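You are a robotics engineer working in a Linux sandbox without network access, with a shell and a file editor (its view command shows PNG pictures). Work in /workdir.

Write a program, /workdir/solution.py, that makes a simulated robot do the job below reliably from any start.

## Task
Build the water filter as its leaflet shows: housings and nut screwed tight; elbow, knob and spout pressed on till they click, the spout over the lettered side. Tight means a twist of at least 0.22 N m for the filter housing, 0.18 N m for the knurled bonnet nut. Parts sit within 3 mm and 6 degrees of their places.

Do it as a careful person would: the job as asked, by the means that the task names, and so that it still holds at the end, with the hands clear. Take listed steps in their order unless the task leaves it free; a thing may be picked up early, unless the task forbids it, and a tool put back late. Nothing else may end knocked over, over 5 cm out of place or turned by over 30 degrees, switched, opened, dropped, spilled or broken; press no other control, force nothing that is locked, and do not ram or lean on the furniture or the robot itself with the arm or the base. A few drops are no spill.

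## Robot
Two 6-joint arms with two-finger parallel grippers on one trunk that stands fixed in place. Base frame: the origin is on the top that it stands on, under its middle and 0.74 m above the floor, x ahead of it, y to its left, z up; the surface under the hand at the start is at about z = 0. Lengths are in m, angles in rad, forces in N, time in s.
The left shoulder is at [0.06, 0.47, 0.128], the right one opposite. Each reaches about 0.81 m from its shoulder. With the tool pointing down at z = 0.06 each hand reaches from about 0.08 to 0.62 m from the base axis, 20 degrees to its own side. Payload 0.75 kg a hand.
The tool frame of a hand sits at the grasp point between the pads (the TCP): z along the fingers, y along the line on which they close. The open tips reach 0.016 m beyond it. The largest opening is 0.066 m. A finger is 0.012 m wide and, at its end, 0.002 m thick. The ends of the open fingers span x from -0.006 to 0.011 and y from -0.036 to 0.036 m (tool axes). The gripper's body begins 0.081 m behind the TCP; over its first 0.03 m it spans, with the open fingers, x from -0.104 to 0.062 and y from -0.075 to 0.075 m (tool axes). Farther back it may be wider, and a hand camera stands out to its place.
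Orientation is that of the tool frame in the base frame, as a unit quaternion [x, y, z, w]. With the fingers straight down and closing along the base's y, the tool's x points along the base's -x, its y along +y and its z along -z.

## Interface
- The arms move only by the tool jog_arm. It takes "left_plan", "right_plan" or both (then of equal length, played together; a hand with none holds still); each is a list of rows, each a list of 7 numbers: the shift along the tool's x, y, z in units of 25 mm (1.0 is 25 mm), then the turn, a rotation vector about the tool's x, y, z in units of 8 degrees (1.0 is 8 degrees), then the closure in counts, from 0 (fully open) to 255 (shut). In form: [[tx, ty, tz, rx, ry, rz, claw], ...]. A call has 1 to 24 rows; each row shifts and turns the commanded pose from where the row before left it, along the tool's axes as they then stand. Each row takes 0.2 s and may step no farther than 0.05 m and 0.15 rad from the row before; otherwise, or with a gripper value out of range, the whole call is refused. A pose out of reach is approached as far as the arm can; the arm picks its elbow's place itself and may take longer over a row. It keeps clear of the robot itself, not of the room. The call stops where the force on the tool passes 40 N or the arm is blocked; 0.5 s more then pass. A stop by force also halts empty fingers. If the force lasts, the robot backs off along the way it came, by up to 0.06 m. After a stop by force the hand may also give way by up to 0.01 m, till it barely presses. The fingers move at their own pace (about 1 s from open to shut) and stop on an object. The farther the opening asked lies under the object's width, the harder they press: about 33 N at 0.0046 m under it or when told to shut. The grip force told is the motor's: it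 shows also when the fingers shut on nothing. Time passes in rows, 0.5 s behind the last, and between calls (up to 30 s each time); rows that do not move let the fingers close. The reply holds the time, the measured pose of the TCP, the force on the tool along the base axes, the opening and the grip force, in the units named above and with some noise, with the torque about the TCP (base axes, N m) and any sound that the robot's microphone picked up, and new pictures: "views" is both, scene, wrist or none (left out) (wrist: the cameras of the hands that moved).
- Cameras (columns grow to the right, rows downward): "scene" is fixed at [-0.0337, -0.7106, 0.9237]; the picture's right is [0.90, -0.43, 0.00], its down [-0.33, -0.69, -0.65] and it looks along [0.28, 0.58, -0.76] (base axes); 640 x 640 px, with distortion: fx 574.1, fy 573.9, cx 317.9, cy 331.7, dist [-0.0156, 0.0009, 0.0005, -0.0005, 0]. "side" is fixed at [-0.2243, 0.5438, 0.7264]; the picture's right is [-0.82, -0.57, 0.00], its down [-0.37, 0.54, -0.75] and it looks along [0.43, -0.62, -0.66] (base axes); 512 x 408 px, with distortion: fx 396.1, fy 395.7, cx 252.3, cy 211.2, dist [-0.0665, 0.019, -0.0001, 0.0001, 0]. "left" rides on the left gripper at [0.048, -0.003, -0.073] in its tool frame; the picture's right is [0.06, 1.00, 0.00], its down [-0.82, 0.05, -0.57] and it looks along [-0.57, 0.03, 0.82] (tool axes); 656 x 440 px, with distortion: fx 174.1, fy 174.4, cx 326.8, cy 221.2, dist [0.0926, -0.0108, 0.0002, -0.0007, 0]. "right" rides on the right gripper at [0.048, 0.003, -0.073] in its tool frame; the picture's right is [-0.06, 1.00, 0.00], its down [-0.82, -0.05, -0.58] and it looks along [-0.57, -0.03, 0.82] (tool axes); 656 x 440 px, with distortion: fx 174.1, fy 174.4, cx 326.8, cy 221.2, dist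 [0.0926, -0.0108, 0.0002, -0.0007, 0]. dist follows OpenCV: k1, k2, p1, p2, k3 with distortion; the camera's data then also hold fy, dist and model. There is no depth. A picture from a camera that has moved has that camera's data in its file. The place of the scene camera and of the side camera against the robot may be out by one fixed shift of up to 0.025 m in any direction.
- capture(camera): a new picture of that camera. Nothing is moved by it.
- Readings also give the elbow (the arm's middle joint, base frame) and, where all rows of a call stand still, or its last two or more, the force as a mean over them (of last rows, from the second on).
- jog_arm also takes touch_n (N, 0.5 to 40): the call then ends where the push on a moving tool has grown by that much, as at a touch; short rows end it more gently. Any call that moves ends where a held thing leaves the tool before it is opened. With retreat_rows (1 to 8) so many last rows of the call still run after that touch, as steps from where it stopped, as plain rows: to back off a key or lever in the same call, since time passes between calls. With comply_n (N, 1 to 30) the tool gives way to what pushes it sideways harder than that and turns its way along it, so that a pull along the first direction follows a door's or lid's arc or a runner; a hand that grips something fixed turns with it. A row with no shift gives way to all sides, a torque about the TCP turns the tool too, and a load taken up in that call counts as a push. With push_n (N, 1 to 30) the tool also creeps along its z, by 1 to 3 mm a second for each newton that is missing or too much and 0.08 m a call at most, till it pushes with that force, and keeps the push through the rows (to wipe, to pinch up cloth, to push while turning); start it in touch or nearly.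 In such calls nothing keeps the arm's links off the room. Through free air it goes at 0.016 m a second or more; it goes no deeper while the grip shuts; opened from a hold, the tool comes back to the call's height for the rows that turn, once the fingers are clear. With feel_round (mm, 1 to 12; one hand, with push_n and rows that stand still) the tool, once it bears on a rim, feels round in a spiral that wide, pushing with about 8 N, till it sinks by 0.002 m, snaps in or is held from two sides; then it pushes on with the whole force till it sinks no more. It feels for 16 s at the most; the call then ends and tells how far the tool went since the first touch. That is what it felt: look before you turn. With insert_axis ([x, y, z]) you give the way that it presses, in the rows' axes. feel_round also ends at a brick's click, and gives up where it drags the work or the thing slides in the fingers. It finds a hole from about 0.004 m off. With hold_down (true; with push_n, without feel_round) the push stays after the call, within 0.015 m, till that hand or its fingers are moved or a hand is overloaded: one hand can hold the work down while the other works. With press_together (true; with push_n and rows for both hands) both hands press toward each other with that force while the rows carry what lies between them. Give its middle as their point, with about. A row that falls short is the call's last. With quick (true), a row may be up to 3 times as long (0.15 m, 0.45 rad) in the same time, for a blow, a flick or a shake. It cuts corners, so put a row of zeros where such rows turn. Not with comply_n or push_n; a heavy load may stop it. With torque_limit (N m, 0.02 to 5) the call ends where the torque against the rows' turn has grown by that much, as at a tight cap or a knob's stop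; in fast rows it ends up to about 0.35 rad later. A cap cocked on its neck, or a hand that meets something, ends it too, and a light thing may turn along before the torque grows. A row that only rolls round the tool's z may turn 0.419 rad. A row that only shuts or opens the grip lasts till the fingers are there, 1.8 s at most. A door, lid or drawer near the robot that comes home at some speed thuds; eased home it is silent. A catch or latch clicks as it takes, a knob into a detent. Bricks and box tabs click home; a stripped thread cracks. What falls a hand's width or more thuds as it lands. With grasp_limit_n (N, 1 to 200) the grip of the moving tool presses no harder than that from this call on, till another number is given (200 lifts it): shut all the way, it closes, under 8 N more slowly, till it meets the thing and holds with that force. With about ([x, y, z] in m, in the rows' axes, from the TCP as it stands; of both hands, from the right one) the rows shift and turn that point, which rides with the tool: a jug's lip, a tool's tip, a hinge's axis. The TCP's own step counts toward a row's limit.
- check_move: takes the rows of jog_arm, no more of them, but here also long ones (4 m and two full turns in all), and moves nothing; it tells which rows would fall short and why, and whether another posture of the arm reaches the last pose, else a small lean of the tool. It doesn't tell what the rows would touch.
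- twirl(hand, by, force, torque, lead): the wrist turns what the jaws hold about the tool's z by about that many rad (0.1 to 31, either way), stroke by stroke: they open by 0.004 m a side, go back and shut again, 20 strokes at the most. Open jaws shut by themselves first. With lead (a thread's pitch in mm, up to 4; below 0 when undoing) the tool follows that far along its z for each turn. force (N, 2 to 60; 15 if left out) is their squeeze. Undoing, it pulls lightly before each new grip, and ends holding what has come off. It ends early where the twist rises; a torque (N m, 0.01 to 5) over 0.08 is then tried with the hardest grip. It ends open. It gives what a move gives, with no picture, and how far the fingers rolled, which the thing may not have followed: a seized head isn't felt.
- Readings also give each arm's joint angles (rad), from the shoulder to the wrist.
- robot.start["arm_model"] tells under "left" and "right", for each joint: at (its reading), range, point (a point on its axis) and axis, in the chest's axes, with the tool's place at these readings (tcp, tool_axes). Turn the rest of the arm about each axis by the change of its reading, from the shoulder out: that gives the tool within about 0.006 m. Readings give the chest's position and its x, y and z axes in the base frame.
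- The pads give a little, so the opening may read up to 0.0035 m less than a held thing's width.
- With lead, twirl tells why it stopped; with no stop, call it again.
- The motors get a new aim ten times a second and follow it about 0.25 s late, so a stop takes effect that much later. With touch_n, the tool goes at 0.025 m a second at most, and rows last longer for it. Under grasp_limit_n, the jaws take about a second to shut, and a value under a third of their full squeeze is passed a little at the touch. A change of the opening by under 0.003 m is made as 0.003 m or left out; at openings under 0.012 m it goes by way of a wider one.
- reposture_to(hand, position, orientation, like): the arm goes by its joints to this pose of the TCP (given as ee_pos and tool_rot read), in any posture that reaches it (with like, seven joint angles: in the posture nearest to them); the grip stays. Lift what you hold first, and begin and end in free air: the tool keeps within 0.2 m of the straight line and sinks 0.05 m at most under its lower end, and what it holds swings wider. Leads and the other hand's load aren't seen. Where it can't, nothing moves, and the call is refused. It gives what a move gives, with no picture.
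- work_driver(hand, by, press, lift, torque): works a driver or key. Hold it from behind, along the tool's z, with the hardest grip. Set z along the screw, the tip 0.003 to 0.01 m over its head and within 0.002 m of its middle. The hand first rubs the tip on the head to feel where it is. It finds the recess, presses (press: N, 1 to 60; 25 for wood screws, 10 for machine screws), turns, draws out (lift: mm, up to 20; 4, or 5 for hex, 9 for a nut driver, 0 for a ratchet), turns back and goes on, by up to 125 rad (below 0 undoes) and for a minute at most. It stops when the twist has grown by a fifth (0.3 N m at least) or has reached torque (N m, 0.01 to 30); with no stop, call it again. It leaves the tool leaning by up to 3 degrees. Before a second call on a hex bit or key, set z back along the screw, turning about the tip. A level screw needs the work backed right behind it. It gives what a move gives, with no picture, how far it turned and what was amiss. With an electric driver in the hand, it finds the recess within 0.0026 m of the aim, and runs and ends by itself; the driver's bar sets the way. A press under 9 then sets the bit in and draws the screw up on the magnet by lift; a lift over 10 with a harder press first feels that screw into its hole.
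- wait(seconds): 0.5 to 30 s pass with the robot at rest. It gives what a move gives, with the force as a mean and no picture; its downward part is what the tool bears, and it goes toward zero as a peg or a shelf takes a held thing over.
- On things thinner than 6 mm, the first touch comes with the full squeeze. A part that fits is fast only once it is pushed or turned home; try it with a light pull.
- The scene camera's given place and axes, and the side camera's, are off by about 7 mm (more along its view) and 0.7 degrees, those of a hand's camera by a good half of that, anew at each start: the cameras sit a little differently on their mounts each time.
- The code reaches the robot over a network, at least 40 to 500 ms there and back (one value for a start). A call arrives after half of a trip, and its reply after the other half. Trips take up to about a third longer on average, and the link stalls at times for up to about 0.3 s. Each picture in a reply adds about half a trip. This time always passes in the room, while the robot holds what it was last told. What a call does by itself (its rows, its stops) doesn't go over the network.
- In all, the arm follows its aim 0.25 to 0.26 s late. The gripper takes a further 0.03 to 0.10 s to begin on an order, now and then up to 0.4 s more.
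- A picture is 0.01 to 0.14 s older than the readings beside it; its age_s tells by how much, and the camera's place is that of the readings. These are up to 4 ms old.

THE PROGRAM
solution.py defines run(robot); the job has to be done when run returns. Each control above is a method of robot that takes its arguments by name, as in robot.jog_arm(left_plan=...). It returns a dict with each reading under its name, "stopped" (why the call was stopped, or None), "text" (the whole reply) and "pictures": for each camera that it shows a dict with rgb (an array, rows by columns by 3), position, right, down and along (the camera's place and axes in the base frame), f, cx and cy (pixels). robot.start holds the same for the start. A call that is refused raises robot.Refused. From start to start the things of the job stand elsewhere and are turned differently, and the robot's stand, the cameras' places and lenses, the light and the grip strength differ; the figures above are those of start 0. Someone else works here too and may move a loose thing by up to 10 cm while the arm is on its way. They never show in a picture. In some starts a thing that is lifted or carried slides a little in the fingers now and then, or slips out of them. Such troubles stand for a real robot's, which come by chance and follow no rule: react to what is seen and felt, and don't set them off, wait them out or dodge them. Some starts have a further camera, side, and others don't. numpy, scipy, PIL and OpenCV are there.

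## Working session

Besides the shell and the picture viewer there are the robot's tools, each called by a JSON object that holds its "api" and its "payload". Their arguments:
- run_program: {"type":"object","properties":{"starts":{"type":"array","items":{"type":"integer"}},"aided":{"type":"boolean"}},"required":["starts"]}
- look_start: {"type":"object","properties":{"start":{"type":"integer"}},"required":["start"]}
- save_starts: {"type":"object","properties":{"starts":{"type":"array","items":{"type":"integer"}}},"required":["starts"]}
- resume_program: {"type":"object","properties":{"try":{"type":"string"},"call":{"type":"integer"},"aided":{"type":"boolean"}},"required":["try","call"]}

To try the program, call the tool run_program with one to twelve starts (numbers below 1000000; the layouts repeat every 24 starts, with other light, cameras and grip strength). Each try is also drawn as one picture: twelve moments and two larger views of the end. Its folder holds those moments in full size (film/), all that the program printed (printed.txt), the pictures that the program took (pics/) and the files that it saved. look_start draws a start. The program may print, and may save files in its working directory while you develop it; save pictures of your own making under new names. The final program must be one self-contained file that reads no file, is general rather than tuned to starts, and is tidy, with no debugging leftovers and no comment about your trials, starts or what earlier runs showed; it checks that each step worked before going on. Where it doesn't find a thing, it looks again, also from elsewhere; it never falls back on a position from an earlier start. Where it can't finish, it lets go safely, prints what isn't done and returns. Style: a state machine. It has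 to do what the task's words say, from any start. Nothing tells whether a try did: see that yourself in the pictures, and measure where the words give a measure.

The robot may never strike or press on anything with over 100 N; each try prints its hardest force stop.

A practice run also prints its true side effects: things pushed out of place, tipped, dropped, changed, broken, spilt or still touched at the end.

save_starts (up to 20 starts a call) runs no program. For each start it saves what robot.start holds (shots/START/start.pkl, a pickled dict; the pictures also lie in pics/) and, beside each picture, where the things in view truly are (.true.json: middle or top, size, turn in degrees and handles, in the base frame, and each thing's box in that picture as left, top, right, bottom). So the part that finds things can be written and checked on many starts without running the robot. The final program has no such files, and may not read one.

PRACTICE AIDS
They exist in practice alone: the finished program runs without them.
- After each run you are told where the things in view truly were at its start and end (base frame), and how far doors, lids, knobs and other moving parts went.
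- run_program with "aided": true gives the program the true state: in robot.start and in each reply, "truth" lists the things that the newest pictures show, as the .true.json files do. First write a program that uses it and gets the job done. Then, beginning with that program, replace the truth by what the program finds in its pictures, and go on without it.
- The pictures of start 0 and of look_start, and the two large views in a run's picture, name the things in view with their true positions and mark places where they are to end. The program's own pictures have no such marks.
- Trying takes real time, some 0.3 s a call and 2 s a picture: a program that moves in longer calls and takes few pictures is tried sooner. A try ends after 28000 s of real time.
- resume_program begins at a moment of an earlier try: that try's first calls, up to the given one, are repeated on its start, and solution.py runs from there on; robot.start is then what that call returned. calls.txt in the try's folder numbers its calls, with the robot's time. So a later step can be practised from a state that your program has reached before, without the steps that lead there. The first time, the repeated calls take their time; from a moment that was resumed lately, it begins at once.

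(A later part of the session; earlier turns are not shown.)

{"api": "run_program", "payload": {"starts": [116,117,118,119,120,121,122,123,124,125], "aided": false}}

```text
start 116: the program ran to its end; ended at 1783 s after 1093 calls; force stops 0; side effects: none; picture: runs/048_start116/film.png
truly, at the start (base frame, m): filter base middle [0.17, -0.055, 0.028], turned -76.0 degrees; green check valve middle [0.042, 0.077, 0.006], turned -107.0 degrees; red gasket middle [0.057, 0.235, 0.014], turned -112.0 degrees; pleated sediment cartridge middle [0.201, 0.164, 0.043], turned -63.0 degrees; cartridge stopper middle [0.255, -0.392, 0.024], turned -86.0 degrees; red gasket middle [0.023, 0.149, 0.014], turned -112.0 degrees; carbon cartridge middle [0.257, 0.271, 0.043], turned -99.0 degrees; cartridge stopper middle [0.258, -0.442, 0.024], turned -87.0 degrees; brass valve core middle [0.046, -0.282, 0.023], turned -85.0 degrees; spout collar middle [0.041, -0.156, 0.008], turned -99.0 degrees; inlet elbow middle [0.253, -0.324, 0.029], turned -97.0 degrees; filter housing middle [0.351, 0.127, 0.065], turned -58.0 degrees; filter housing middle [0.451, 0.221, 0.065], turned -65.0 degrees; knurled bonnet nut middle [0.312, -0.192, 0.007], turned -62.0 degrees; blue tap knob middle [0.339, -0.301, 0.012], turned -106.0 degrees; gooseneck spout middle [0.24, -0.478, 0.072], turned -128.0 degrees
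truly, at the end (base frame, m): filter base middle [0.17, -0.054, 0.028], turned -76.0 degrees; green check valve middle [0.139, 0.076, 0.036], turned -153.0 degrees; red gasket middle [0.152, 0.02, 0.032], turned -153.0 degrees; pleated sediment cartridge middle [0.152, 0.02, 0.087], turned 10.0 degrees; cartridge stopper middle [0.153, 0.02, 0.131], turned -105.0 degrees; red gasket middle [0.172, -0.062, 0.033], turned -170.0 degrees; carbon cartridge middle [0.172, -0.063, 0.087], turned -85.0 degrees; cartridge stopper middle [0.173, -0.062, 0.131], turned 26.0 degrees; brass valve core middle [0.188, -0.126, 0.053], turned -89.0 degrees; spout collar middle [0.201, -0.18, 0.038], turned 150.0 degrees; inlet elbow middle [0.137, 0.084, 0.061], turned -77.0 degrees; filter housing middle [0.172, -0.062, 0.1], turned -80.0 degrees; filter housing middle [0.152, 0.02, 0.1], turned -41.0 degrees; knurled bonnet nut middle [0.188, -0.126, 0.05], turned -80.0 degrees; blue tap knob middle [0.188, -0.126, 0.078], turned -61.0 degrees; gooseneck spout middle [0.181, -0.185, 0.096], turned -75.0 degrees
The filter is built.

start 117: the program ran to its end; ended at 1467 s after 1000 calls; force stops 0; side effects: none; picture: runs/048_start117/film.png
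truly, at the start (base frame, m): filter base middle [0.215, -0.031, 0.028], turned -85.0 degrees; green check valve middle [0.09, 0.094, 0.006], turned -74.0 degrees; red gasket middle [0.068, 0.335, 0.014], turned -88.0 degrees; pleated sediment cartridge middle [0.286, 0.169, 0.043], turned -110.0 degrees; cartridge stopper middle [0.265, -0.363, 0.024], turned -89.0 degrees; red gasket middle [0.071, 0.243, 0.014], turned -88.0 degrees; carbon cartridge middle [0.227, 0.262, 0.043], turned -58.0 degrees; cartridge stopper middle [0.265, -0.413, 0.024], turned -89.0 degrees; brass valve core middle [0.055, -0.306, 0.023], turned -77.0 degrees; spout collar middle [0.092, -0.138, 0.008], turned -95.0 degrees; inlet elbow middle [0.264, -0.295, 0.029], turned -89.0 degrees; filter housing middle [0.337, 0.059, 0.065], turned -70.0 degrees; filter housing middle [0.341, 0.324, 0.065], turned -113.0 degrees; knurled bonnet nut middle [0.384, -0.175, 0.007], turned -113.0 degrees; blue tap knob middle [0.377, -0.293, 0.012], turned -57.0 degrees; gooseneck spout middle [0.244, -0.468, 0.072], turned -89.0 degrees
truly, at the end (base frame, m): filter base middle [0.215, -0.031, 0.028], turned -85.0 degrees; red gasket middle [0.209, 0.044, 0.032], turned -27.0 degrees; pleated sediment cartridge middle [0.209, 0.044, 0.087], turned -39.0 degrees; cartridge stopper middle [0.209, 0.045, 0.131], turned -53.0 degrees; red gasket middle [0.215, -0.041, 0.032], turned 0.0 degrees; carbon cartridge middle [0.215, -0.04, 0.087], turned 111.0 degrees; cartridge stopper middle [0.216, -0.04, 0.131], turned -24.0 degrees; brass valve core middle [0.221, -0.105, 0.053], turned 65.0 degrees; spout collar middle [0.225, -0.161, 0.038], turned 120.0 degrees; inlet elbow middle [0.203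, 0.11, 0.061], turned -84.0 degrees; filter housing middle [0.215, -0.04, 0.1], turned -56.0 degrees; filter housing middle [0.208, 0.044, 0.1], turned -84.0 degrees; knurled bonnet nut middle [0.22, -0.105, 0.05], turned -117.0 degrees; blue tap knob middle [0.221, -0.105, 0.078], turned -7.0 degrees; gooseneck spout middle [0.204, -0.162, 0.096], turned -87.0 degrees; fittings rack middle [0.264, -0.378, 0.011], turned -90.0 degrees
stopper, insert: it does not go in
The filter is built.

start 118: the program ran to its end; ended at 893 s after 644 calls; force stops 0; side effects: none; picture: runs/048_start118/film.png
truly, at the start (base frame, m): filter base middle [0.167, -0.046, 0.028], turned -71.0 degrees; green check valve middle [-0.013, 0.092, 0.006], turned -96.0 degrees; red gasket middle [-0.022, 0.292, 0.014], turned -85.0 degrees; pleated sediment cartridge middle [0.055, 0.174, 0.043], turned -99.0 degrees; cartridge stopper middle [0.206, -0.331, 0.024], turned -90.0 degrees; red gasket middle [-0.014, 0.2, 0.014], turned -85.0 degrees; carbon cartridge middle [0.163, 0.261, 0.043], turned -82.0 degrees; cartridge stopper middle [0.205, -0.381, 0.024], turned -90.0 degrees; brass valve core middle [0.13, -0.345, 0.023], turned -107.0 degrees; spout collar middle [0.036, -0.19, 0.008], turned -103.0 degrees; inlet elbow middle [0.206, -0.263, 0.029], turned -90.0 degrees; filter housing middle [0.361, 0.166, 0.065], turned -63.0 degrees; filter housing middle [0.276, 0.274, 0.065], turned -56.0 degrees; knurled bonnet nut middle [0.294, -0.263, 0.007], turned -82.0 degrees; blue tap knob middle [0.28, -0.353, 0.012], turned -92.0 degrees; gooseneck spout middle [0.184, -0.436, 0.072], turned -90.0 degrees
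truly, at the end (base frame, m): filter base middle [0.167, -0.046, 0.028], turned -71.0 degrees; green check valve middle [-0.019, 0.08, 0.006], turned -57.0 degrees; red gasket middle [-0.022, 0.292, 0.014], turned -85.0 degrees; pleated sediment cartridge middle [0.055, 0.174, 0.043], turned -99.0 degrees; cartridge stopper middle [0.206, -0.331, 0.024], turned -90.0 degrees; red gasket middle [-0.014, 0.2, 0.014], turned -85.0 degrees; carbon cartridge middle [0.163, 0.261, 0.043], turned -82.0 degrees; cartridge stopper middle [0.205, -0.381, 0.024], turned -90.0 degrees; brass valve core middle [0.13, -0.345, 0.023], turned -107.0 degrees; spout collar middle [0.036, -0.19, 0.008], turned -103.0 degrees; inlet elbow middle [0.206, -0.263, 0.029], turned -90.0 degrees; filter housing middle [0.361, 0.166, 0.065], turned -63.0 degrees; filter housing middle [0.276, 0.274, 0.065], turned -56.0 degrees; knurled bonnet nut middle [0.294, -0.263, 0.007], turned -82.0 degrees; blue tap knob middle [0.28, -0.353, 0.012], turned -92.0 degrees; gooseneck spout middle [0.184, -0.436, 0.072], turned -90.0 degrees
check valve, bring: stopped in row 5 (left hand): the held thing left the tool; the comman
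check valve, search: it is nowhere to be seen
check valve, search: it is nowhere to be seen
check valve, search: it is nowhere to be seen
check valve, search: it is nowhere to be seen
check valve, search: it is nowhere to be seen
check valve, search: it is nowhere to be seen
check valve, search: it is nowhere to be seen
check valve, search: it is nowhere to be seen
Not done: check valve, elbow, gasket, gasket, sediment cartridge, carbon cartridge, stopper, stopper, housing, housing, valve core, bonnet nut, knob, collar, spout

start 119: the program ran to its end; ended at 397 s after 574 calls; force stops 0; side effects: none; picture: runs/048_start119/film.png
truly, at the start (base frame, m): filter base middle [0.218, -0.053, 0.028], turned -109.0 degrees; green check valve middle [0.025, 0.072, 0.006], turned -97.0 degrees; red gasket middle [0.047, 0.313, 0.014], turned -58.0 degrees; pleated sediment cartridge middle [0.211, 0.214, 0.043], turned -62.0 degrees; cartridge stopper middle [0.22, -0.391, 0.024], turned -80.0 degrees; red gasket middle [0.095, 0.235, 0.014], turned -58.0 degrees; carbon cartridge middle [0.316, 0.261, 0.043], turned -68.0 degrees; cartridge stopper middle [0.217, -0.44, 0.024], turned -82.0 degrees; brass valve core middle [0.029, -0.237, 0.023], turned -87.0 degrees; spout collar middle [0.078, -0.282, 0.008], turned -79.0 degrees; inlet elbow middle [0.225, -0.323, 0.029], turned -89.0 degrees; filter housing middle [0.365, 0.165, 0.065], turned -83.0 degrees; filter housing middle [0.237, 0.344, 0.065], turned -73.0 degrees; knurled bonnet nut middle [0.348, -0.202, 0.007], turned -84.0 degrees; blue tap knob middle [0.338, -0.32, 0.012], turned -98.0 degrees; gooseneck spout middle [0.192, -0.489, 0.072], turned -106.0 degrees
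truly, at the end (base frame, m): filter base middle [0.218, -0.053, 0.028], turned -109.0 degrees; green check valve middle [0.121, 0.029, 0.006], turned 5.0 degrees; red gasket middle [0.047, 0.313, 0.014], turned -58.0 degrees; pleated sediment cartridge middle [0.211, 0.214, 0.043], turned -62.0 degrees; cartridge stopper middle [0.22, -0.391, 0.024], turned -80.0 degrees; red gasket middle [0.095, 0.235, 0.014], turned -58.0 degrees; carbon cartridge middle [0.316, 0.261, 0.043], turned -68.0 degrees; cartridge stopper middle [0.217, -0.44, 0.024], turned -82.0 degrees; brass valve core middle [0.029, -0.237, 0.023], turned -87.0 degrees; spout collar middle [0.078, -0.282, 0.008], turned -79.0 degrees; inlet elbow middle [0.225, -0.323, 0.029], turned -89.0 degrees; filter housing middle [0.365, 0.165, 0.065], turned -83.0 degrees; filter housing middle [0.237, 0.344, 0.065], turned -73.0 degrees; knurled bonnet nut middle [0.348, -0.202, 0.007], turned -84.0 degrees; blue tap knob middle [0.338, -0.32, 0.012], turned -98.0 degrees; gooseneck spout middle [0.192, -0.489, 0.072], turned -106.0 degrees
check valve, approach: it is not where it was
check valve, search: the arm does not get there
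check valve, search: the arm does not get there
check valve, search: the arm does not get there
check valve, search: the arm does not get there
check valve, choose_grip: the arm does not get there
check valve, grasp: the fingers did not close on it
check valve, choose_grip: the arm does not get there
check valve, finish: the arm does not get there
check valve, finish: the arm does not get there
Not done: check valve, elbow, gasket, gasket, sediment cartridge, carbon cartridge, stopper, stopper, housing, housing, valve core, bonnet nut, knob, collar, spout

start 120: the program ran to its end; ended at 1430 s after 934 calls; force stops 0; side effects: none; picture: runs/048_start120/film.png
truly, at the start (base frame, m): filter base middle [0.171, -0.049, 0.028], turned -89.0 degrees; green check valve middle [0.259, 0.093, 0.006], turned -91.0 degrees; red gasket middle [0.05, 0.231, 0.014], turned -122.0 degrees; pleated sediment cartridge middle [0.209, 0.158, 0.043], turned -92.0 degrees; cartridge stopper middle [0.23, -0.378, 0.024], turned -88.0 degrees; red gasket middle [0.001, 0.153, 0.014], turned -122.0 degrees; carbon cartridge middle [0.28, 0.258, 0.043], turned -109.0 degrees; cartridge stopper middle [0.232, -0.428, 0.024], turned -88.0 degrees; brass valve core middle [0.079, -0.281, 0.023], turned -123.0 degrees; spout collar middle [0.067, -0.216, 0.008], turned -100.0 degrees; inlet elbow middle [0.228, -0.31, 0.029], turned -88.0 degrees; filter housing middle [0.351, 0.112, 0.065], turned -89.0 degrees; filter housing middle [0.419, 0.234, 0.065], turned -118.0 degrees; knurled bonnet nut middle [0.275, -0.189, 0.007], turned -106.0 degrees; blue tap knob middle [0.333, -0.296, 0.012], turned -80.0 degrees; gooseneck spout middle [0.212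, -0.483, 0.072], turned -88.0 degrees
truly, at the end (base frame, m): filter base middle [0.172, -0.048, 0.028], turned -89.0 degrees; red gasket middle [0.17, 0.028, 0.032], turned 180.0 degrees; pleated sediment cartridge middle [0.17, 0.028, 0.087], turned -32.0 degrees; cartridge stopper middle [0.17, 0.027, 0.131], turned -88.0 degrees; red gasket middle [0.172, -0.056, 0.032], turned 179.0 degrees; carbon cartridge middle [0.172, -0.057, 0.087], turned 56.0 degrees; cartridge stopper middle [0.172, -0.057, 0.131], turned 33.0 degrees; brass valve core middle [0.173, -0.122, 0.053], turned -122.0 degrees; spout collar middle [0.174, -0.177, 0.038], turned 110.0 degrees; inlet elbow middle [0.169, 0.094, 0.061], turned -88.0 degrees; filter housing middle [0.172, -0.057, 0.1], turned -109.0 degrees; filter housing middle [0.17, 0.028, 0.1], turned -108.0 degrees; knurled bonnet nut middle [0.173, -0.122, 0.05], turned -105.0 degrees; blue tap knob middle [0.173, -0.122, 0.078], turned -34.0 degrees; gooseneck spout middle [0.153, -0.179, 0.096], turned -88.0 degrees; fittings rack middle [0.23, -0.393, 0.011], turned -88.0 degrees
The filter is built.

start 121: the program ran to its end; ended at 2332 s after 1418 calls; force stops 1, the hardest at 40 N; side effects: none; picture: runs/048_start121/film.png
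truly, at the start (base frame, m): filter base middle [0.191, -0.062, 0.028], turned -106.0 degrees; green check valve middle [0.067, 0.09, 0.006], turned -59.0 degrees; red gasket middle [0.161, 0.307, 0.014], turned -90.0 degrees; pleated sediment cartridge middle [0.194, 0.138, 0.043], turned -72.0 degrees; cartridge stopper middle [0.279, -0.402, 0.024], turned -84.0 degrees; red gasket middle [0.161, 0.215, 0.014], turned -90.0 degrees; carbon cartridge middle [0.267, 0.283, 0.043], turned -129.0 degrees; cartridge stopper middle [0.281, -0.452, 0.024], turned -84.0 degrees; brass valve core middle [0.066, -0.356, 0.023], turned -72.0 degrees; spout collar middle [0.147, -0.288, 0.008], turned -127.0 degrees; inlet elbow middle [0.277, -0.335, 0.029], turned -95.0 degrees; filter housing middle [0.351, 0.129, 0.065], turned -122.0 degrees; filter housing middle [0.361, 0.291, 0.065], turned -73.0 degrees; knurled bonnet nut middle [0.347, -0.237, 0.007], turned -84.0 degrees; blue tap knob middle [0.352, -0.409, 0.012], turned -101.0 degrees; gooseneck spout middle [0.254, -0.479, 0.072], turned -101.0 degrees
truly, at the end (base frame, m): filter base middle [0.191, -0.062, 0.028], turned -106.0 degrees; red gasket middle [0.189, -0.07, 0.032], turned -5.0 degrees; pleated sediment cartridge middle [0.212, 0.011, 0.087], turned -14.0 degrees; cartridge stopper middle [0.213, 0.011, 0.131], turned 19.0 degrees; red gasket middle [0.213, 0.012, 0.032], turned -41.0 degrees; carbon cartridge middle [0.188, -0.07, 0.087], turned -131.0 degrees; cartridge stopper middle [0.189, -0.07, 0.131], turned 64.0 degrees; brass valve core middle [0.169, -0.132, 0.053], turned 146.0 degrees; spout collar middle [0.154, -0.187, 0.038], turned 94.0 degrees; inlet elbow middle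 [0.231, 0.074, 0.061], turned -106.0 degrees; filter housing middle [0.188, -0.07, 0.1], turned 96.0 degrees; filter housing middle [0.212, 0.011, 0.1], turned -80.0 degrees; knurled bonnet nut middle [0.17, -0.133, 0.05], turned -51.0 degrees; blue tap knob middle [0.169, -0.132, 0.078], turned -28.0 degrees; gooseneck spout middle [0.453, -0.196, 0.013], turned -119.0 degrees; gasket rest middle [0.161, 0.264, 0.006], turned -91.0 degrees
stopper, approach: a spout has been moved
spout, scrutinise: it is not where it was
spout, grasp: stopped in row 4 (right hand): the held thing left the tool; the commanded p
spout, bring: the base is not where it was
spout, bring: the base is not where it was
spout, set_down: the arm does not get there
spout, set_down: the arm does not get there
spout, set_down: the arm does not get there
spout, set_down: the arm does not get there
spout, set_down: the arm does not get there
spout, set_down: the arm does not get there
spout, set_down: the arm does not get there
spout, set_down: the arm does not get there
Not done: spout

start 122: the program ran to its end; ended at 1372 s after 921 calls; force stops 0; side effects: none; picture: runs/048_start122/film.png
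truly, at the start (base frame, m): filter base middle [0.151, -0.059, 0.028], turned -89.0 degrees; green check valve middle [0.256, 0.154, 0.006], turned -74.0 degrees; red gasket middle [0.053, 0.255, 0.014], turned -75.0 degrees; pleated sediment cartridge middle [0.161, 0.22, 0.043], turned -129.0 degrees; cartridge stopper middle [0.251, -0.382, 0.024], turned -100.0 degrees; red gasket middle [0.077, 0.166, 0.014], turned -75.0 degrees; carbon cartridge middle [0.327, 0.209, 0.043], turned -120.0 degrees; cartridge stopper middle [0.242, -0.432, 0.024], turned -100.0 degrees; brass valve core middle [0.061, -0.29, 0.023], turned -115.0 degrees; spout collar middle [0.024, -0.171, 0.008], turned -125.0 degrees; inlet elbow middle [0.263, -0.316, 0.029], turned -100.0 degrees; filter housing middle [0.368, 0.132, 0.065], turned -65.0 degrees; filter housing middle [0.419, 0.231, 0.065], turned -118.0 degrees; knurled bonnet nut middle [0.308, -0.176, 0.007], turned -77.0 degrees; blue tap knob middle [0.355, -0.369, 0.012], turned -112.0 degrees; gooseneck spout middle [0.211, -0.482, 0.072], turned -100.0 degrees
truly, at the end (base frame, m): filter base middle [0.151, -0.06, 0.028], turned -89.0 degrees; red gasket middle [0.151, -0.068, 0.032], turned -4.0 degrees; pleated sediment cartridge middle [0.15, 0.016, 0.087], turned -68.0 degrees; cartridge stopper middle [0.151, -0.069, 0.131], turned -112.0 degrees; red gasket middle [0.15, 0.017, 0.032], turned 149.0 degrees; carbon cartridge middle [0.151, -0.069, 0.087], turned -118.0 degrees; cartridge stopper middle [0.15, 0.016, 0.131], turned 36.0 degrees; brass valve core middle [0.152, -0.134, 0.053], turned -126.0 degrees; spout collar middle [0.153, -0.19, 0.038], turned 115.0 degrees; inlet elbow middle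 [0.149, 0.081, 0.061], turned -88.0 degrees; filter housing middle [0.151, -0.069, 0.1], turned -86.0 degrees; filter housing middle [0.15, 0.016, 0.1], turned -108.0 degrees; knurled bonnet nut middle [0.151, -0.134, 0.05], turned -58.0 degrees; blue tap knob middle [0.152, -0.134, 0.078], turned -52.0 degrees; gooseneck spout middle [0.131, -0.191, 0.096], turned -88.0 degrees; fittings rack middle [0.246, -0.397, 0.011], turned -100.0 degrees
The filter is built.

start 123: the program ran to its end; ended at 1442 s after 937 calls; force stops 1, the hardest at 40 N; side effects: none; picture: runs/048_start123/film.png
truly, at the start (base frame, m): filter base middle [0.147, -0.069, 0.028], turned -91.0 degrees; green check valve middle [0.039, 0.13, 0.006], turned -90.0 degrees; red gasket middle [0.07, 0.296, 0.014], turned -115.0 degrees; pleated sediment cartridge middle [0.218, 0.215, 0.043], turned -79.0 degrees; cartridge stopper middle [0.245, -0.352, 0.024], turned -85.0 degrees; red gasket middle [0.032, 0.212, 0.014], turned -115.0 degrees; carbon cartridge middle [0.33, 0.207, 0.043], turned -88.0 degrees; cartridge stopper middle [0.25, -0.402, 0.024], turned -85.0 degrees; brass valve core middle [0.08, -0.333, 0.023], turned -107.0 degrees; spout collar middle [0.098, -0.266, 0.008], turned -94.0 degrees; inlet elbow middle [0.239, -0.285, 0.029], turned -85.0 degrees; filter housing middle [0.279, 0.06, 0.065], turned -104.0 degrees; filter housing middle [0.327, 0.28, 0.065], turned -57.0 degrees; knurled bonnet nut middle [0.271, -0.161, 0.007], turned -90.0 degrees; blue tap knob middle [0.339, -0.319, 0.012], turned -64.0 degrees; gooseneck spout middle [0.234, -0.458, 0.072], turned -85.0 degrees
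truly, at the end (base frame, m): filter base middle [0.147, -0.072, 0.028], turned -91.0 degrees; green check valve middle [0.15, 0.062, 0.036], turned -124.0 degrees; red gasket middle [0.149, 0.004, 0.032], turned -33.0 degrees; pleated sediment cartridge middle [0.149, 0.005, 0.087], turned -19.0 degrees; cartridge stopper middle [0.147, -0.081, 0.131], turned -115.0 degrees; red gasket middle [0.146, -0.081, 0.032], turned -6.0 degrees; carbon cartridge middle [0.147, -0.08, 0.087], turned 17.0 degrees; cartridge stopper middle [0.149, 0.005, 0.131], turned 140.0 degrees; brass valve core middle [0.146, -0.145, 0.053], turned 52.0 degrees; spout collar middle [0.145, -0.201, 0.038], turned 132.0 degrees; inlet elbow middle [0.15, 0.07, 0.061], turned -91.0 degrees; filter housing middle [0.149, 0.004, 0.1], turned -50.0 degrees; filter housing middle [0.147, -0.081, 0.1], turned -138.0 degrees; knurled bonnet nut middle [0.146, -0.146, 0.05], turned -91.0 degrees; blue tap knob middle [0.146, -0.145, 0.078], turned -19.0 degrees; gooseneck spout middle [0.124, -0.201, 0.096], turned -91.0 degrees
The filter is built.

start 124: the program ran to its end; ended at 1660 s after 947 calls; force stops 1, the hardest at 40 N; side effects: none; picture: runs/048_start124/film.png
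truly, at the start (base frame, m): filter base middle [0.213, -0.04, 0.028], turned -90.0 degrees; green check valve middle [0.164, 0.149, 0.006], turned -78.0 degrees; red gasket middle [0.218, 0.341, 0.014], turned -85.0 degrees; pleated sediment cartridge middle [0.214, 0.157, 0.043], turned -85.0 degrees; cartridge stopper middle [0.264, -0.316, 0.024], turned -88.0 degrees; red gasket middle [0.226, 0.249, 0.014], turned -85.0 degrees; carbon cartridge middle [0.309, 0.152, 0.043], turned -78.0 degrees; cartridge stopper middle [0.266, -0.366, 0.024], turned -88.0 degrees; brass valve core middle [0.057, -0.271, 0.023], turned -68.0 degrees; spout collar middle [0.131, -0.254, 0.008], turned -120.0 degrees; inlet elbow middle [0.261, -0.249, 0.029], turned -88.0 degrees; filter housing middle [0.348, 0.052, 0.065], turned -69.0 degrees; filter housing middle [0.374, 0.273, 0.065], turned -115.0 degrees; knurled bonnet nut middle [0.358, -0.315, 0.007], turned -95.0 degrees; blue tap knob middle [0.354, -0.415, 0.012], turned -101.0 degrees; gooseneck spout middle [0.247, -0.422, 0.072], turned -88.0 degrees
truly, at the end (base frame, m): filter base middle [0.213, -0.039, 0.028], turned -90.0 degrees; red gasket middle [0.213, 0.037, 0.032], turned 178.0 degrees; pleated sediment cartridge middle [0.213, 0.037, 0.087], turned -24.0 degrees; cartridge stopper middle [0.214, -0.048, 0.131], turned -119.0 degrees; red gasket middle [0.213, -0.049, 0.033], turned -4.0 degrees; carbon cartridge middle [0.214, -0.048, 0.087], turned 102.0 degrees; cartridge stopper middle [0.213, 0.037, 0.131], turned 48.0 degrees; brass valve core middle [0.214, -0.113, 0.053], turned -70.0 degrees; spout collar middle [0.213, -0.17, 0.038], turned 105.0 degrees; inlet elbow middle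 [0.213, 0.102, 0.061], turned -90.0 degrees; filter housing middle [0.213, -0.048, 0.1], turned -73.0 degrees; filter housing middle [0.213, 0.037, 0.1], turned -90.0 degrees; knurled bonnet nut middle [0.214, -0.113, 0.05], turned -91.0 degrees; blue tap knob middle [0.214, -0.113, 0.078], turned -72.0 degrees; gooseneck spout middle [0.192, -0.17, 0.096], turned -89.0 degrees; fittings rack middle [0.264, -0.331, 0.011], turned -88.0 degrees
The filter is built.

start 125: the program ran to its end; ended at 1398 s after 962 calls; force stops 0; side effects: none; picture: runs/048_start125/film.png
truly, at the start (base frame, m): filter base middle [0.168, -0.033, 0.028], turned -78.0 degrees; green check valve middle [0.169, 0.171, 0.006], turned -89.0 degrees; red gasket middle [0.077, 0.332, 0.014], turned -75.0 degrees; pleated sediment cartridge middle [0.241, 0.218, 0.043], turned -81.0 degrees; cartridge stopper middle [0.262, -0.351, 0.024], turned -87.0 degrees; red gasket middle [0.101, 0.243, 0.014], turned -75.0 degrees; carbon cartridge middle [0.25, 0.3, 0.043], turned -71.0 degrees; cartridge stopper middle [0.265, -0.401, 0.024], turned -87.0 degrees; brass valve core middle [0.056, -0.209, 0.023], turned -118.0 degrees; spout collar middle [0.116, -0.257, 0.008], turned -88.0 degrees; inlet elbow middle [0.258, -0.283, 0.029], turned -87.0 degrees; filter housing middle [0.334, 0.068, 0.065], turned -94.0 degrees; filter housing middle [0.354, 0.154, 0.065], turned -121.0 degrees; knurled bonnet nut middle [0.37, -0.275, 0.007], turned -93.0 degrees; blue tap knob middle [0.346, -0.402, 0.012], turned -105.0 degrees; gooseneck spout middle [0.246, -0.457, 0.072], turned -87.0 degrees
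truly, at the end (base frame, m): filter base middle [0.168, -0.033, 0.028], turned -78.0 degrees; red gasket middle [0.152, 0.042, 0.033], turned -138.0 degrees; pleated sediment cartridge middle [0.152, 0.041, 0.087], turned -8.0 degrees; cartridge stopper middle [0.169, -0.041, 0.131], turned -106.0 degrees; red gasket middle [0.17, -0.041, 0.033], turned 8.0 degrees; carbon cartridge middle [0.17, -0.041, 0.087], turned -56.0 degrees; cartridge stopper middle [0.152, 0.042, 0.131], turned 30.0 degrees; brass valve core middle [0.184, -0.105, 0.053], turned -144.0 degrees; spout collar middle [0.196, -0.16, 0.038], turned 147.0 degrees; inlet elbow middle [0.138, 0.106, 0.061], turned -79.0 degrees; filter housing middle [0.152, 0.042, 0.1], turned -26.0 degrees; filter housing middle [0.17, -0.041, 0.1], turned -112.0 degrees; knurled bonnet nut middle [0.184, -0.105, 0.05], turned -66.0 degrees; blue tap knob middle [0.184, -0.105, 0.078], turned -14.0 degrees; gooseneck spout middle [0.175, -0.164, 0.096], turned -78.0 degrees; fittings rack middle [0.261, -0.366, 0.011], turned -87.0 degrees
The filter is built.
```

```bash
cd /workdir && sed -n 255,505p src/i_job.py
```

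```text
        self.arm = arm
        self.room.make_way(arm)

    def hover(self, tool, gap):
        """Takes the empty hand to a pose and looks."""
        self.arm.set_opening(gap * MM)
        return self.room.travel(self.arm, tool, rest=1, look=True)

    def carry_to(self, place):
        """Takes the held part to a place and looks."""
        load = carry(self.held, self.part.shape.hull[::2])
        return self.room.travel(self.arm, place @ inverse(self.held), [self.part], load, rest=1, look=True)

    def headroom(self, tool):
        """How far the tool has to rise for its fingertips to pass over the part."""
        return carry(self.part.place, self.part.shape.hull)[:, 2].max() - carry(tool, Z * FINGERTIP)[2]

    def lift(self):
        """Lifts the held part, and all the way out if it is at its station."""
        foot, rise = self.held[:3, 3], 0.03
        if norm((carry(self.arm.tool(), foot) - self.target(0)[:3, 3])[:2]) < 0.03:
            rise = max((self.step.clear + 15 - self.height(foot)) * MM, 5 * MM)
        self.arm.move(self.arm.above(self.arm.tool(), rise))

    def let_go(self):
        self.arm.set_opening(self.arm.gap + 9 * MM)
        self.held = None
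        self.arm.follow([self.arm.joints], push=0.1, rest=1)

    def withdraw(self):
        """Takes the open fingers up off the part, first backing out from under it if it overhangs them."""
        arm, start, ways = self.arm, self.arm.tool(), []
        for back in (0, 0.015, 0.03):
            corner = start @ pose(-Z * back)
            end = arm.above(corner, max(self.headroom(corner) + 0.015, 0.025))
            way = arm.line(start, corner, 8 * MM) * bool(back) + arm.line(corner, end, 8 * MM)
            ways.append((np.minimum(self.room.clearance(arm, way, arm.gap), -2 * MM).min() - back / 10, way))
        arm.follow(ways[0][1] if self.part.shape.round else ranked(ways)[0][1])
        arm.set_opening(OPENING)

    def creep(self, point, goal):
        """Lowers a point of the tool onto the goal by small steps that mend the aim; gives how far off it ends."""
        for _ in range(6):
            error = goal - carry(self.arm.tool(), point)
            note("  creep", np.round(error / MM, 1))  #D
            if error[2] > -1.2 * MM and norm(error[:2]) < 1.5 * MM:
                break
            self.arm.nudge(point, np.clip(error[:2], -0.01, 0.01), [np.clip(-0.9 * error[2], 0, 6 * MM)])
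        return norm(goal - carry(self.arm.tool(), point))

    def sink(self, point, bottom, force, line=None):
        """Lowers a point of the tool till it is that low, something snaps or the push has grown to the force.

        It is steered along the upright line through the given point, if there is one.
        """
        arm, push, stalled = self.arm, 0.1, False
        for _ in range(30):
            before = self.height(point)
            note("  sink", np.round(carry(inverse(self.target(0, 0)) @ arm.tool(), point) / MM, 1), push, arm.force, arm.torque)  #D
            push += 4 * stalled
            if before < bottom + 0.3 or self.clicked() or stalled and (push > 1.5 * force or arm.force[2] > force):
                break
            stride = 0.4 if stalled else min(before - bottom + 0.3, 2.5 if force < 10 else 4)
            aside = np.zeros(2) if line is None else (line - carry(arm.tool(), point))[:2]
            try:
                arm.nudge(point, aside * (not stalled), [stride * MM], spin=np.clip(-self.askew(), -DEG, DEG), push=push)
            except Blocked:
                return before
            stalled = before - self.height(point) < 0.6
        return self.height(point)

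    def rock(self, bottom):
        """Pushes the held part till it is that low or clicks, from a little to each side if it jams."""
        foot, centre = self.held[:3, 3], self.target(0)[:3, 3]
        for aside in np.array([0 * X, X, Y, -X, -Y, 0 * X]) * 2.5 * MM:
            if self.sink(foot, bottom, self.step.force) < bottom + 1.5 or self.clicked():
                return
            self.arm.nudge(foot, (centre + aside - carry(self.arm.tool(), foot))[:2], [0, 0], push=2)
        raise Trouble("it jams")

    def peck(self, foot, centre):
        """Hops the part from where it bears on the rim to the next likeliest spot, till it sinks."""
        arm, start = self.arm, self.arm.joints
        first = landed = carry(arm.tool(), foot)
        ahead, across, _ = turn(Z * heading(arm.tool())).T
        error = np.clip(self.height(foot) - self.step.entry, -2, 2) * MM    # it lies along the camera's line of sight
        shifts, lag = grid(4.5 * MM, 0.25 * MM), np.zeros(2)
        spots, odds = centre + ahead * error * 0.7 + shifts, np.exp(-np.hypot(shifts @ ahead, 1.5 * shifts @ across) / MM)
        for index in range(24):
            odds *= 1 - 0.95 * np.exp(-(norm((spots - landed)[:, :2]) / (1.1 * MM)) ** 2)
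            spot = spots[odds.argmax()]
            arm.nudge(foot, (spot - first)[:2] + lag, np.array([-2, -3.5, -1, 1, 2.5]) * MM, start, push=0.1)
            landed = carry(arm.tool(), foot)
            note("  peck", *[np.round(carry(inverse(self.target(0, 0)), p) / MM, 1) for p in (spot, landed)], arm.force)  #D
            if first[2] - landed[2] > MM:
                return
            lag = np.clip(lag + (spot - landed)[:2] / min(index + 1.3, 3), -4 * MM, 4 * MM)
        raise Trouble("it does not go in")

    def swung(self, view, shape, turns, shifts, slack):
        """Fits the held part, turned and shifted in the fingers; gives its merit before and after, and its pose there."""
        tool, still = view.tool(), np.zeros((1, 3))
        place, pinch = tool @ self.held, tool @ pose(PINCH)
        whole = match(view, shape, place, still)[1, 0]

        def merit(moved):
            edges, length = match(view, shape, moved, still)[:2, 0]
            change = to_twist(inverse(pinch) @ moved @ inverse(place) @ pinch) / np.repeat([MM, DEG], 3)
            return edges / (max(length, whole) + 5) - 0.04 * norm(change / slack)

        turned = [pinch @ pose(axes=turn(vector * DEG)) @ inverse(pinch) @ place for vector in turns]
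        starts = sorted((start for _, start in slide([view], shape, turned, shifts @ tool[:3, :3].T)), key=merit)
        best = max((fit([view], shape, place, slack, frame=pinch, start=start)[0] for start in starts[-3:]), key=merit)
        note("hold", np.round(to_twist(inverse(pinch) @ best @ inverse(place) @ pinch) / np.repeat([MM, DEG], 3), 1), np.round([merit(place), merit(best)], 2), "gap", view.gap)  #D
        return merit(place), merit(best), inverse(tool) @ best

    def check_hold(self, view):
        """Sees whether the part has slid in the fingers; gives how far its foot has gone."""
        if not self.plan.grip.fills(view.gap):
            raise Trouble("it is no longer held as it was taken")
        turns, shifts, before = np.outer(range(-24, 25, 2), Y), np.outer(range(-6, 11), Z * MM), self.held
        old, new, held = self.swung(view, self.sketch, turns, shifts, (1.5, 0.4, 4, 1, 8, 1.5))
        if max(old, new) < 0.16:
            self.held, self.sketch = inverse(view.tool()) @ raised(view.tool() @ self.held, -0.015), None
            raise Trouble("it has slipped in the fingers")
        if new > old + 0.05:
            note("SLID")  #D
            self.held = held
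        self.part.place = view.tool() @ self.held
        return norm((self.held - before)[:3, 3])

    def check_give(self):
        """Sees that it was the part that sank under a push, and not the fingers along it."""
        if not self.clicked() and self.check_hold(self.arm.look()) > 3.5 * MM:
            raise Trouble("it has given way in the fingers")

    def press_once(self, avoid):
        """Presses on the part with the fingertips; gives the height at which it sits and the hand's turn."""
        step, (gap, top) = self.step, self.step.press
        face, choices = carry(self.part.place, Z * top * MM), []
        for arm, lean, yaw in product(self.arms, LEANS, np.arange(0, 360, 30) * DEG):
            point = np.array([(3.5 - 6 * np.sign(lean) * (gap > 0)) * MM, 0, FINGERTIP])    # where the tips touch
            tool = pose(face, pointing(yaw, lean)) @ pose(-point)
            cost = abs(lean) / (5 * DEG) + sum(4 * np.cos(yaw - other) ** 2 for other in avoid) + (arm is not self.arm)
            choices.append((cost + self.room.effort(arm, raised(tool, -0.01), 0.03, gap * MM, self.part), arm, tool, point))
        cost, arm, tool, point = min(choices, key=lambda choice: choice[0])
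        note("PRESS", arm.name, round(cost, 1), round(np.arcsin(tool[2, 0]) / DEG))  #D
        self.use(arm)
        self.track_base(self.hover(raised(tool, 0.018), gap))
        face = carry(self.part.place, Z * top * MM)
        arm.move(pose(face + Z * 8 * MM, tool[:3, :3]) @ pose(-point), 4 * MM)
        self.creep(point, face + Z * 2 * MM)
        height = self.sink(point, step.seat + top - 5, 30, face) - top
        note("  pressed", round(height, 1), arm.force)  #D
        arm.move(raised(arm.tool(), 0.025))
        return height, heading(tool)

    def twist(self, spins, lean):
        """Turns the gripped part on its axis, bearing down lightly; gives the twist at the end."""
        arm, tools = self.arm, [self.part.place @ self.step.grip().tool(spin, lean) for spin in spins]
        level = carry(arm.tool() - tools[0], PINCH)[2]
        arm.follow([arm.nearest(raised(tool, level)) for tool in tools], push=3)
        note("  turn", round(spins[-1] / DEG), np.round(carry(inverse(self.target(0, 0)) @ arm.tool(), PINCH) / MM, 1), "T", round(-arm.torque @ arm.tool()[:3, 2], 2), arm.force, arm.gap, arm.squeeze)  #D
        return -arm.torque @ arm.tool()[:3, 2]

    def stroke(self, stages, lean, squeeze, limit):
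        """Grips, turns by stages till the twist reaches the limit and lets go; gives the greatest twist."""
        arm, grip, most = self.arm, self.step.grip(), 0
        self.creep(PINCH, carry(self.part.place @ grip.tool(stages[0][0], lean), PINCH))
        arm.set_opening(0)
        arm.send([], rest=1, grasp_limit_n=squeeze)
        if not grip.fills(arm.gap):
            raise Trouble("the fingers did not close on it")
        for spins in stages:
            most = max(most, self.twist(spins, lean))
            if most > limit:
                break
        self.let_go()
        return most

    # ---- states

    def look_around(self):
        """Calibrates the arms and finds the things."""
        self.views += self.room.tour()
        self.place_base(calibrate(self.arms, self.views))
        note("errors", *[np.round(arm.errors / MM, 1) for arm in self.arms], to_twist(self.base.place))  #D
        survey(self.room, self.views)
        self.lost = {part: None for _, part in self.todo if part.place is None}
        self.views, self.mishaps = [], 0
        return self.choose

    def choose(self):
        """Decides what comes next for the first step that is not done."""
        if not self.todo or self.mishaps >= PATIENCE:
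            return self.finish
        if self.base.place is None:
            return self.look_around
        self.step, self.part = step, part = self.todo[0]
        if part.place is None:
            self.lose(part)
        if self.lost:
            return self.review if self.mishaps and self.setbacks < 4 and self.bare_cartridges() else self.search
        *aside, height = (inverse(self.target(0, 0)) @ part.place)[:3, 3] / MM
        pressed = (step.press or step.clicks) and self.mishaps < 3
        highest = step.entry + 3 if step.torque else step.caught + 1 if pressed else step.seat + 3
        if part in self.tried and norm(aside) < 4 and tilt(part.place) < 10 * DEG and height < highest:
            self.place_in_base(self.target(max(height, step.seat)))
            return self.fasten
        return self.choose_grip if part.shape.round else self.scrutinise

    def review(self):
        """Sees that the bare cartridges are still on; one that is not has its steps taken up again."""
        views = self.room.circle(carry(self.base.place, X * (SEDIMENT + CARBON) / 2 * MM), 0.2, TALLEST)
        self.track_base(*views)
        for part, stopper in self.bare_cartridges():
            score, _ = slide(views, part.shape, [part.place], grid(4 * MM, MM), self.room.around(part))[0]
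            note("REVIEW", part.kind, round(score, 2))  #D
            if score < 0.16:
                self.lose(part)
                if stopper in self.tried:    # it will have stayed in the cartridge
                    self.lose(stopper)
                    del self.lost[stopper]
                    part.shape = Shape(*part.shape.solids, STOPPER_TOP)
                self.todo = [entry for entry in self.steps if entry in self.todo or entry[1] in (part, stopper)]
                self.plan, self.mishaps, self.setbacks = None, 0, self.setbacks + 1
        return self.search if self.mishaps else self.choose

    def search(self):
        """Looks for a lost part from high over its last place, in its seat, then from all the lookouts."""
        part = max(self.lost, key=lambda part: part.shape.radius)
        last = self.lost.pop(part)
        doubt = partial(self.doubt, part, last)
        if last is not None:
            views = self.room.circle(last[:3, 3] * [1, 1, 0], 0.2, TALLEST)
            if self.study(part, guesses(views, part.shape, self.room.around(), doubt) + [last], doubt):
                return self.choose
        if part is self.part and part in self.tried and self.mishaps not in (3, 6):
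            part.place, score, _ = self.measure(True)
            del self.fitted[part]
            if score > (0.13 if self.step.hidden else 0.3):
                return self.choose
            part.place = None
        views = self.room.tour()
        self.track_base(*best_views(views, self.base.middle(), []))
        if not self.study(part, guesses(views, part.shape, self.room.around(), doubt), doubt) and part is self.part:
            raise Trouble("it is nowhere to be seen")
        return self.choose

    def scrutinise(self):
        """Measures from close by how the part stands or lies."""
```

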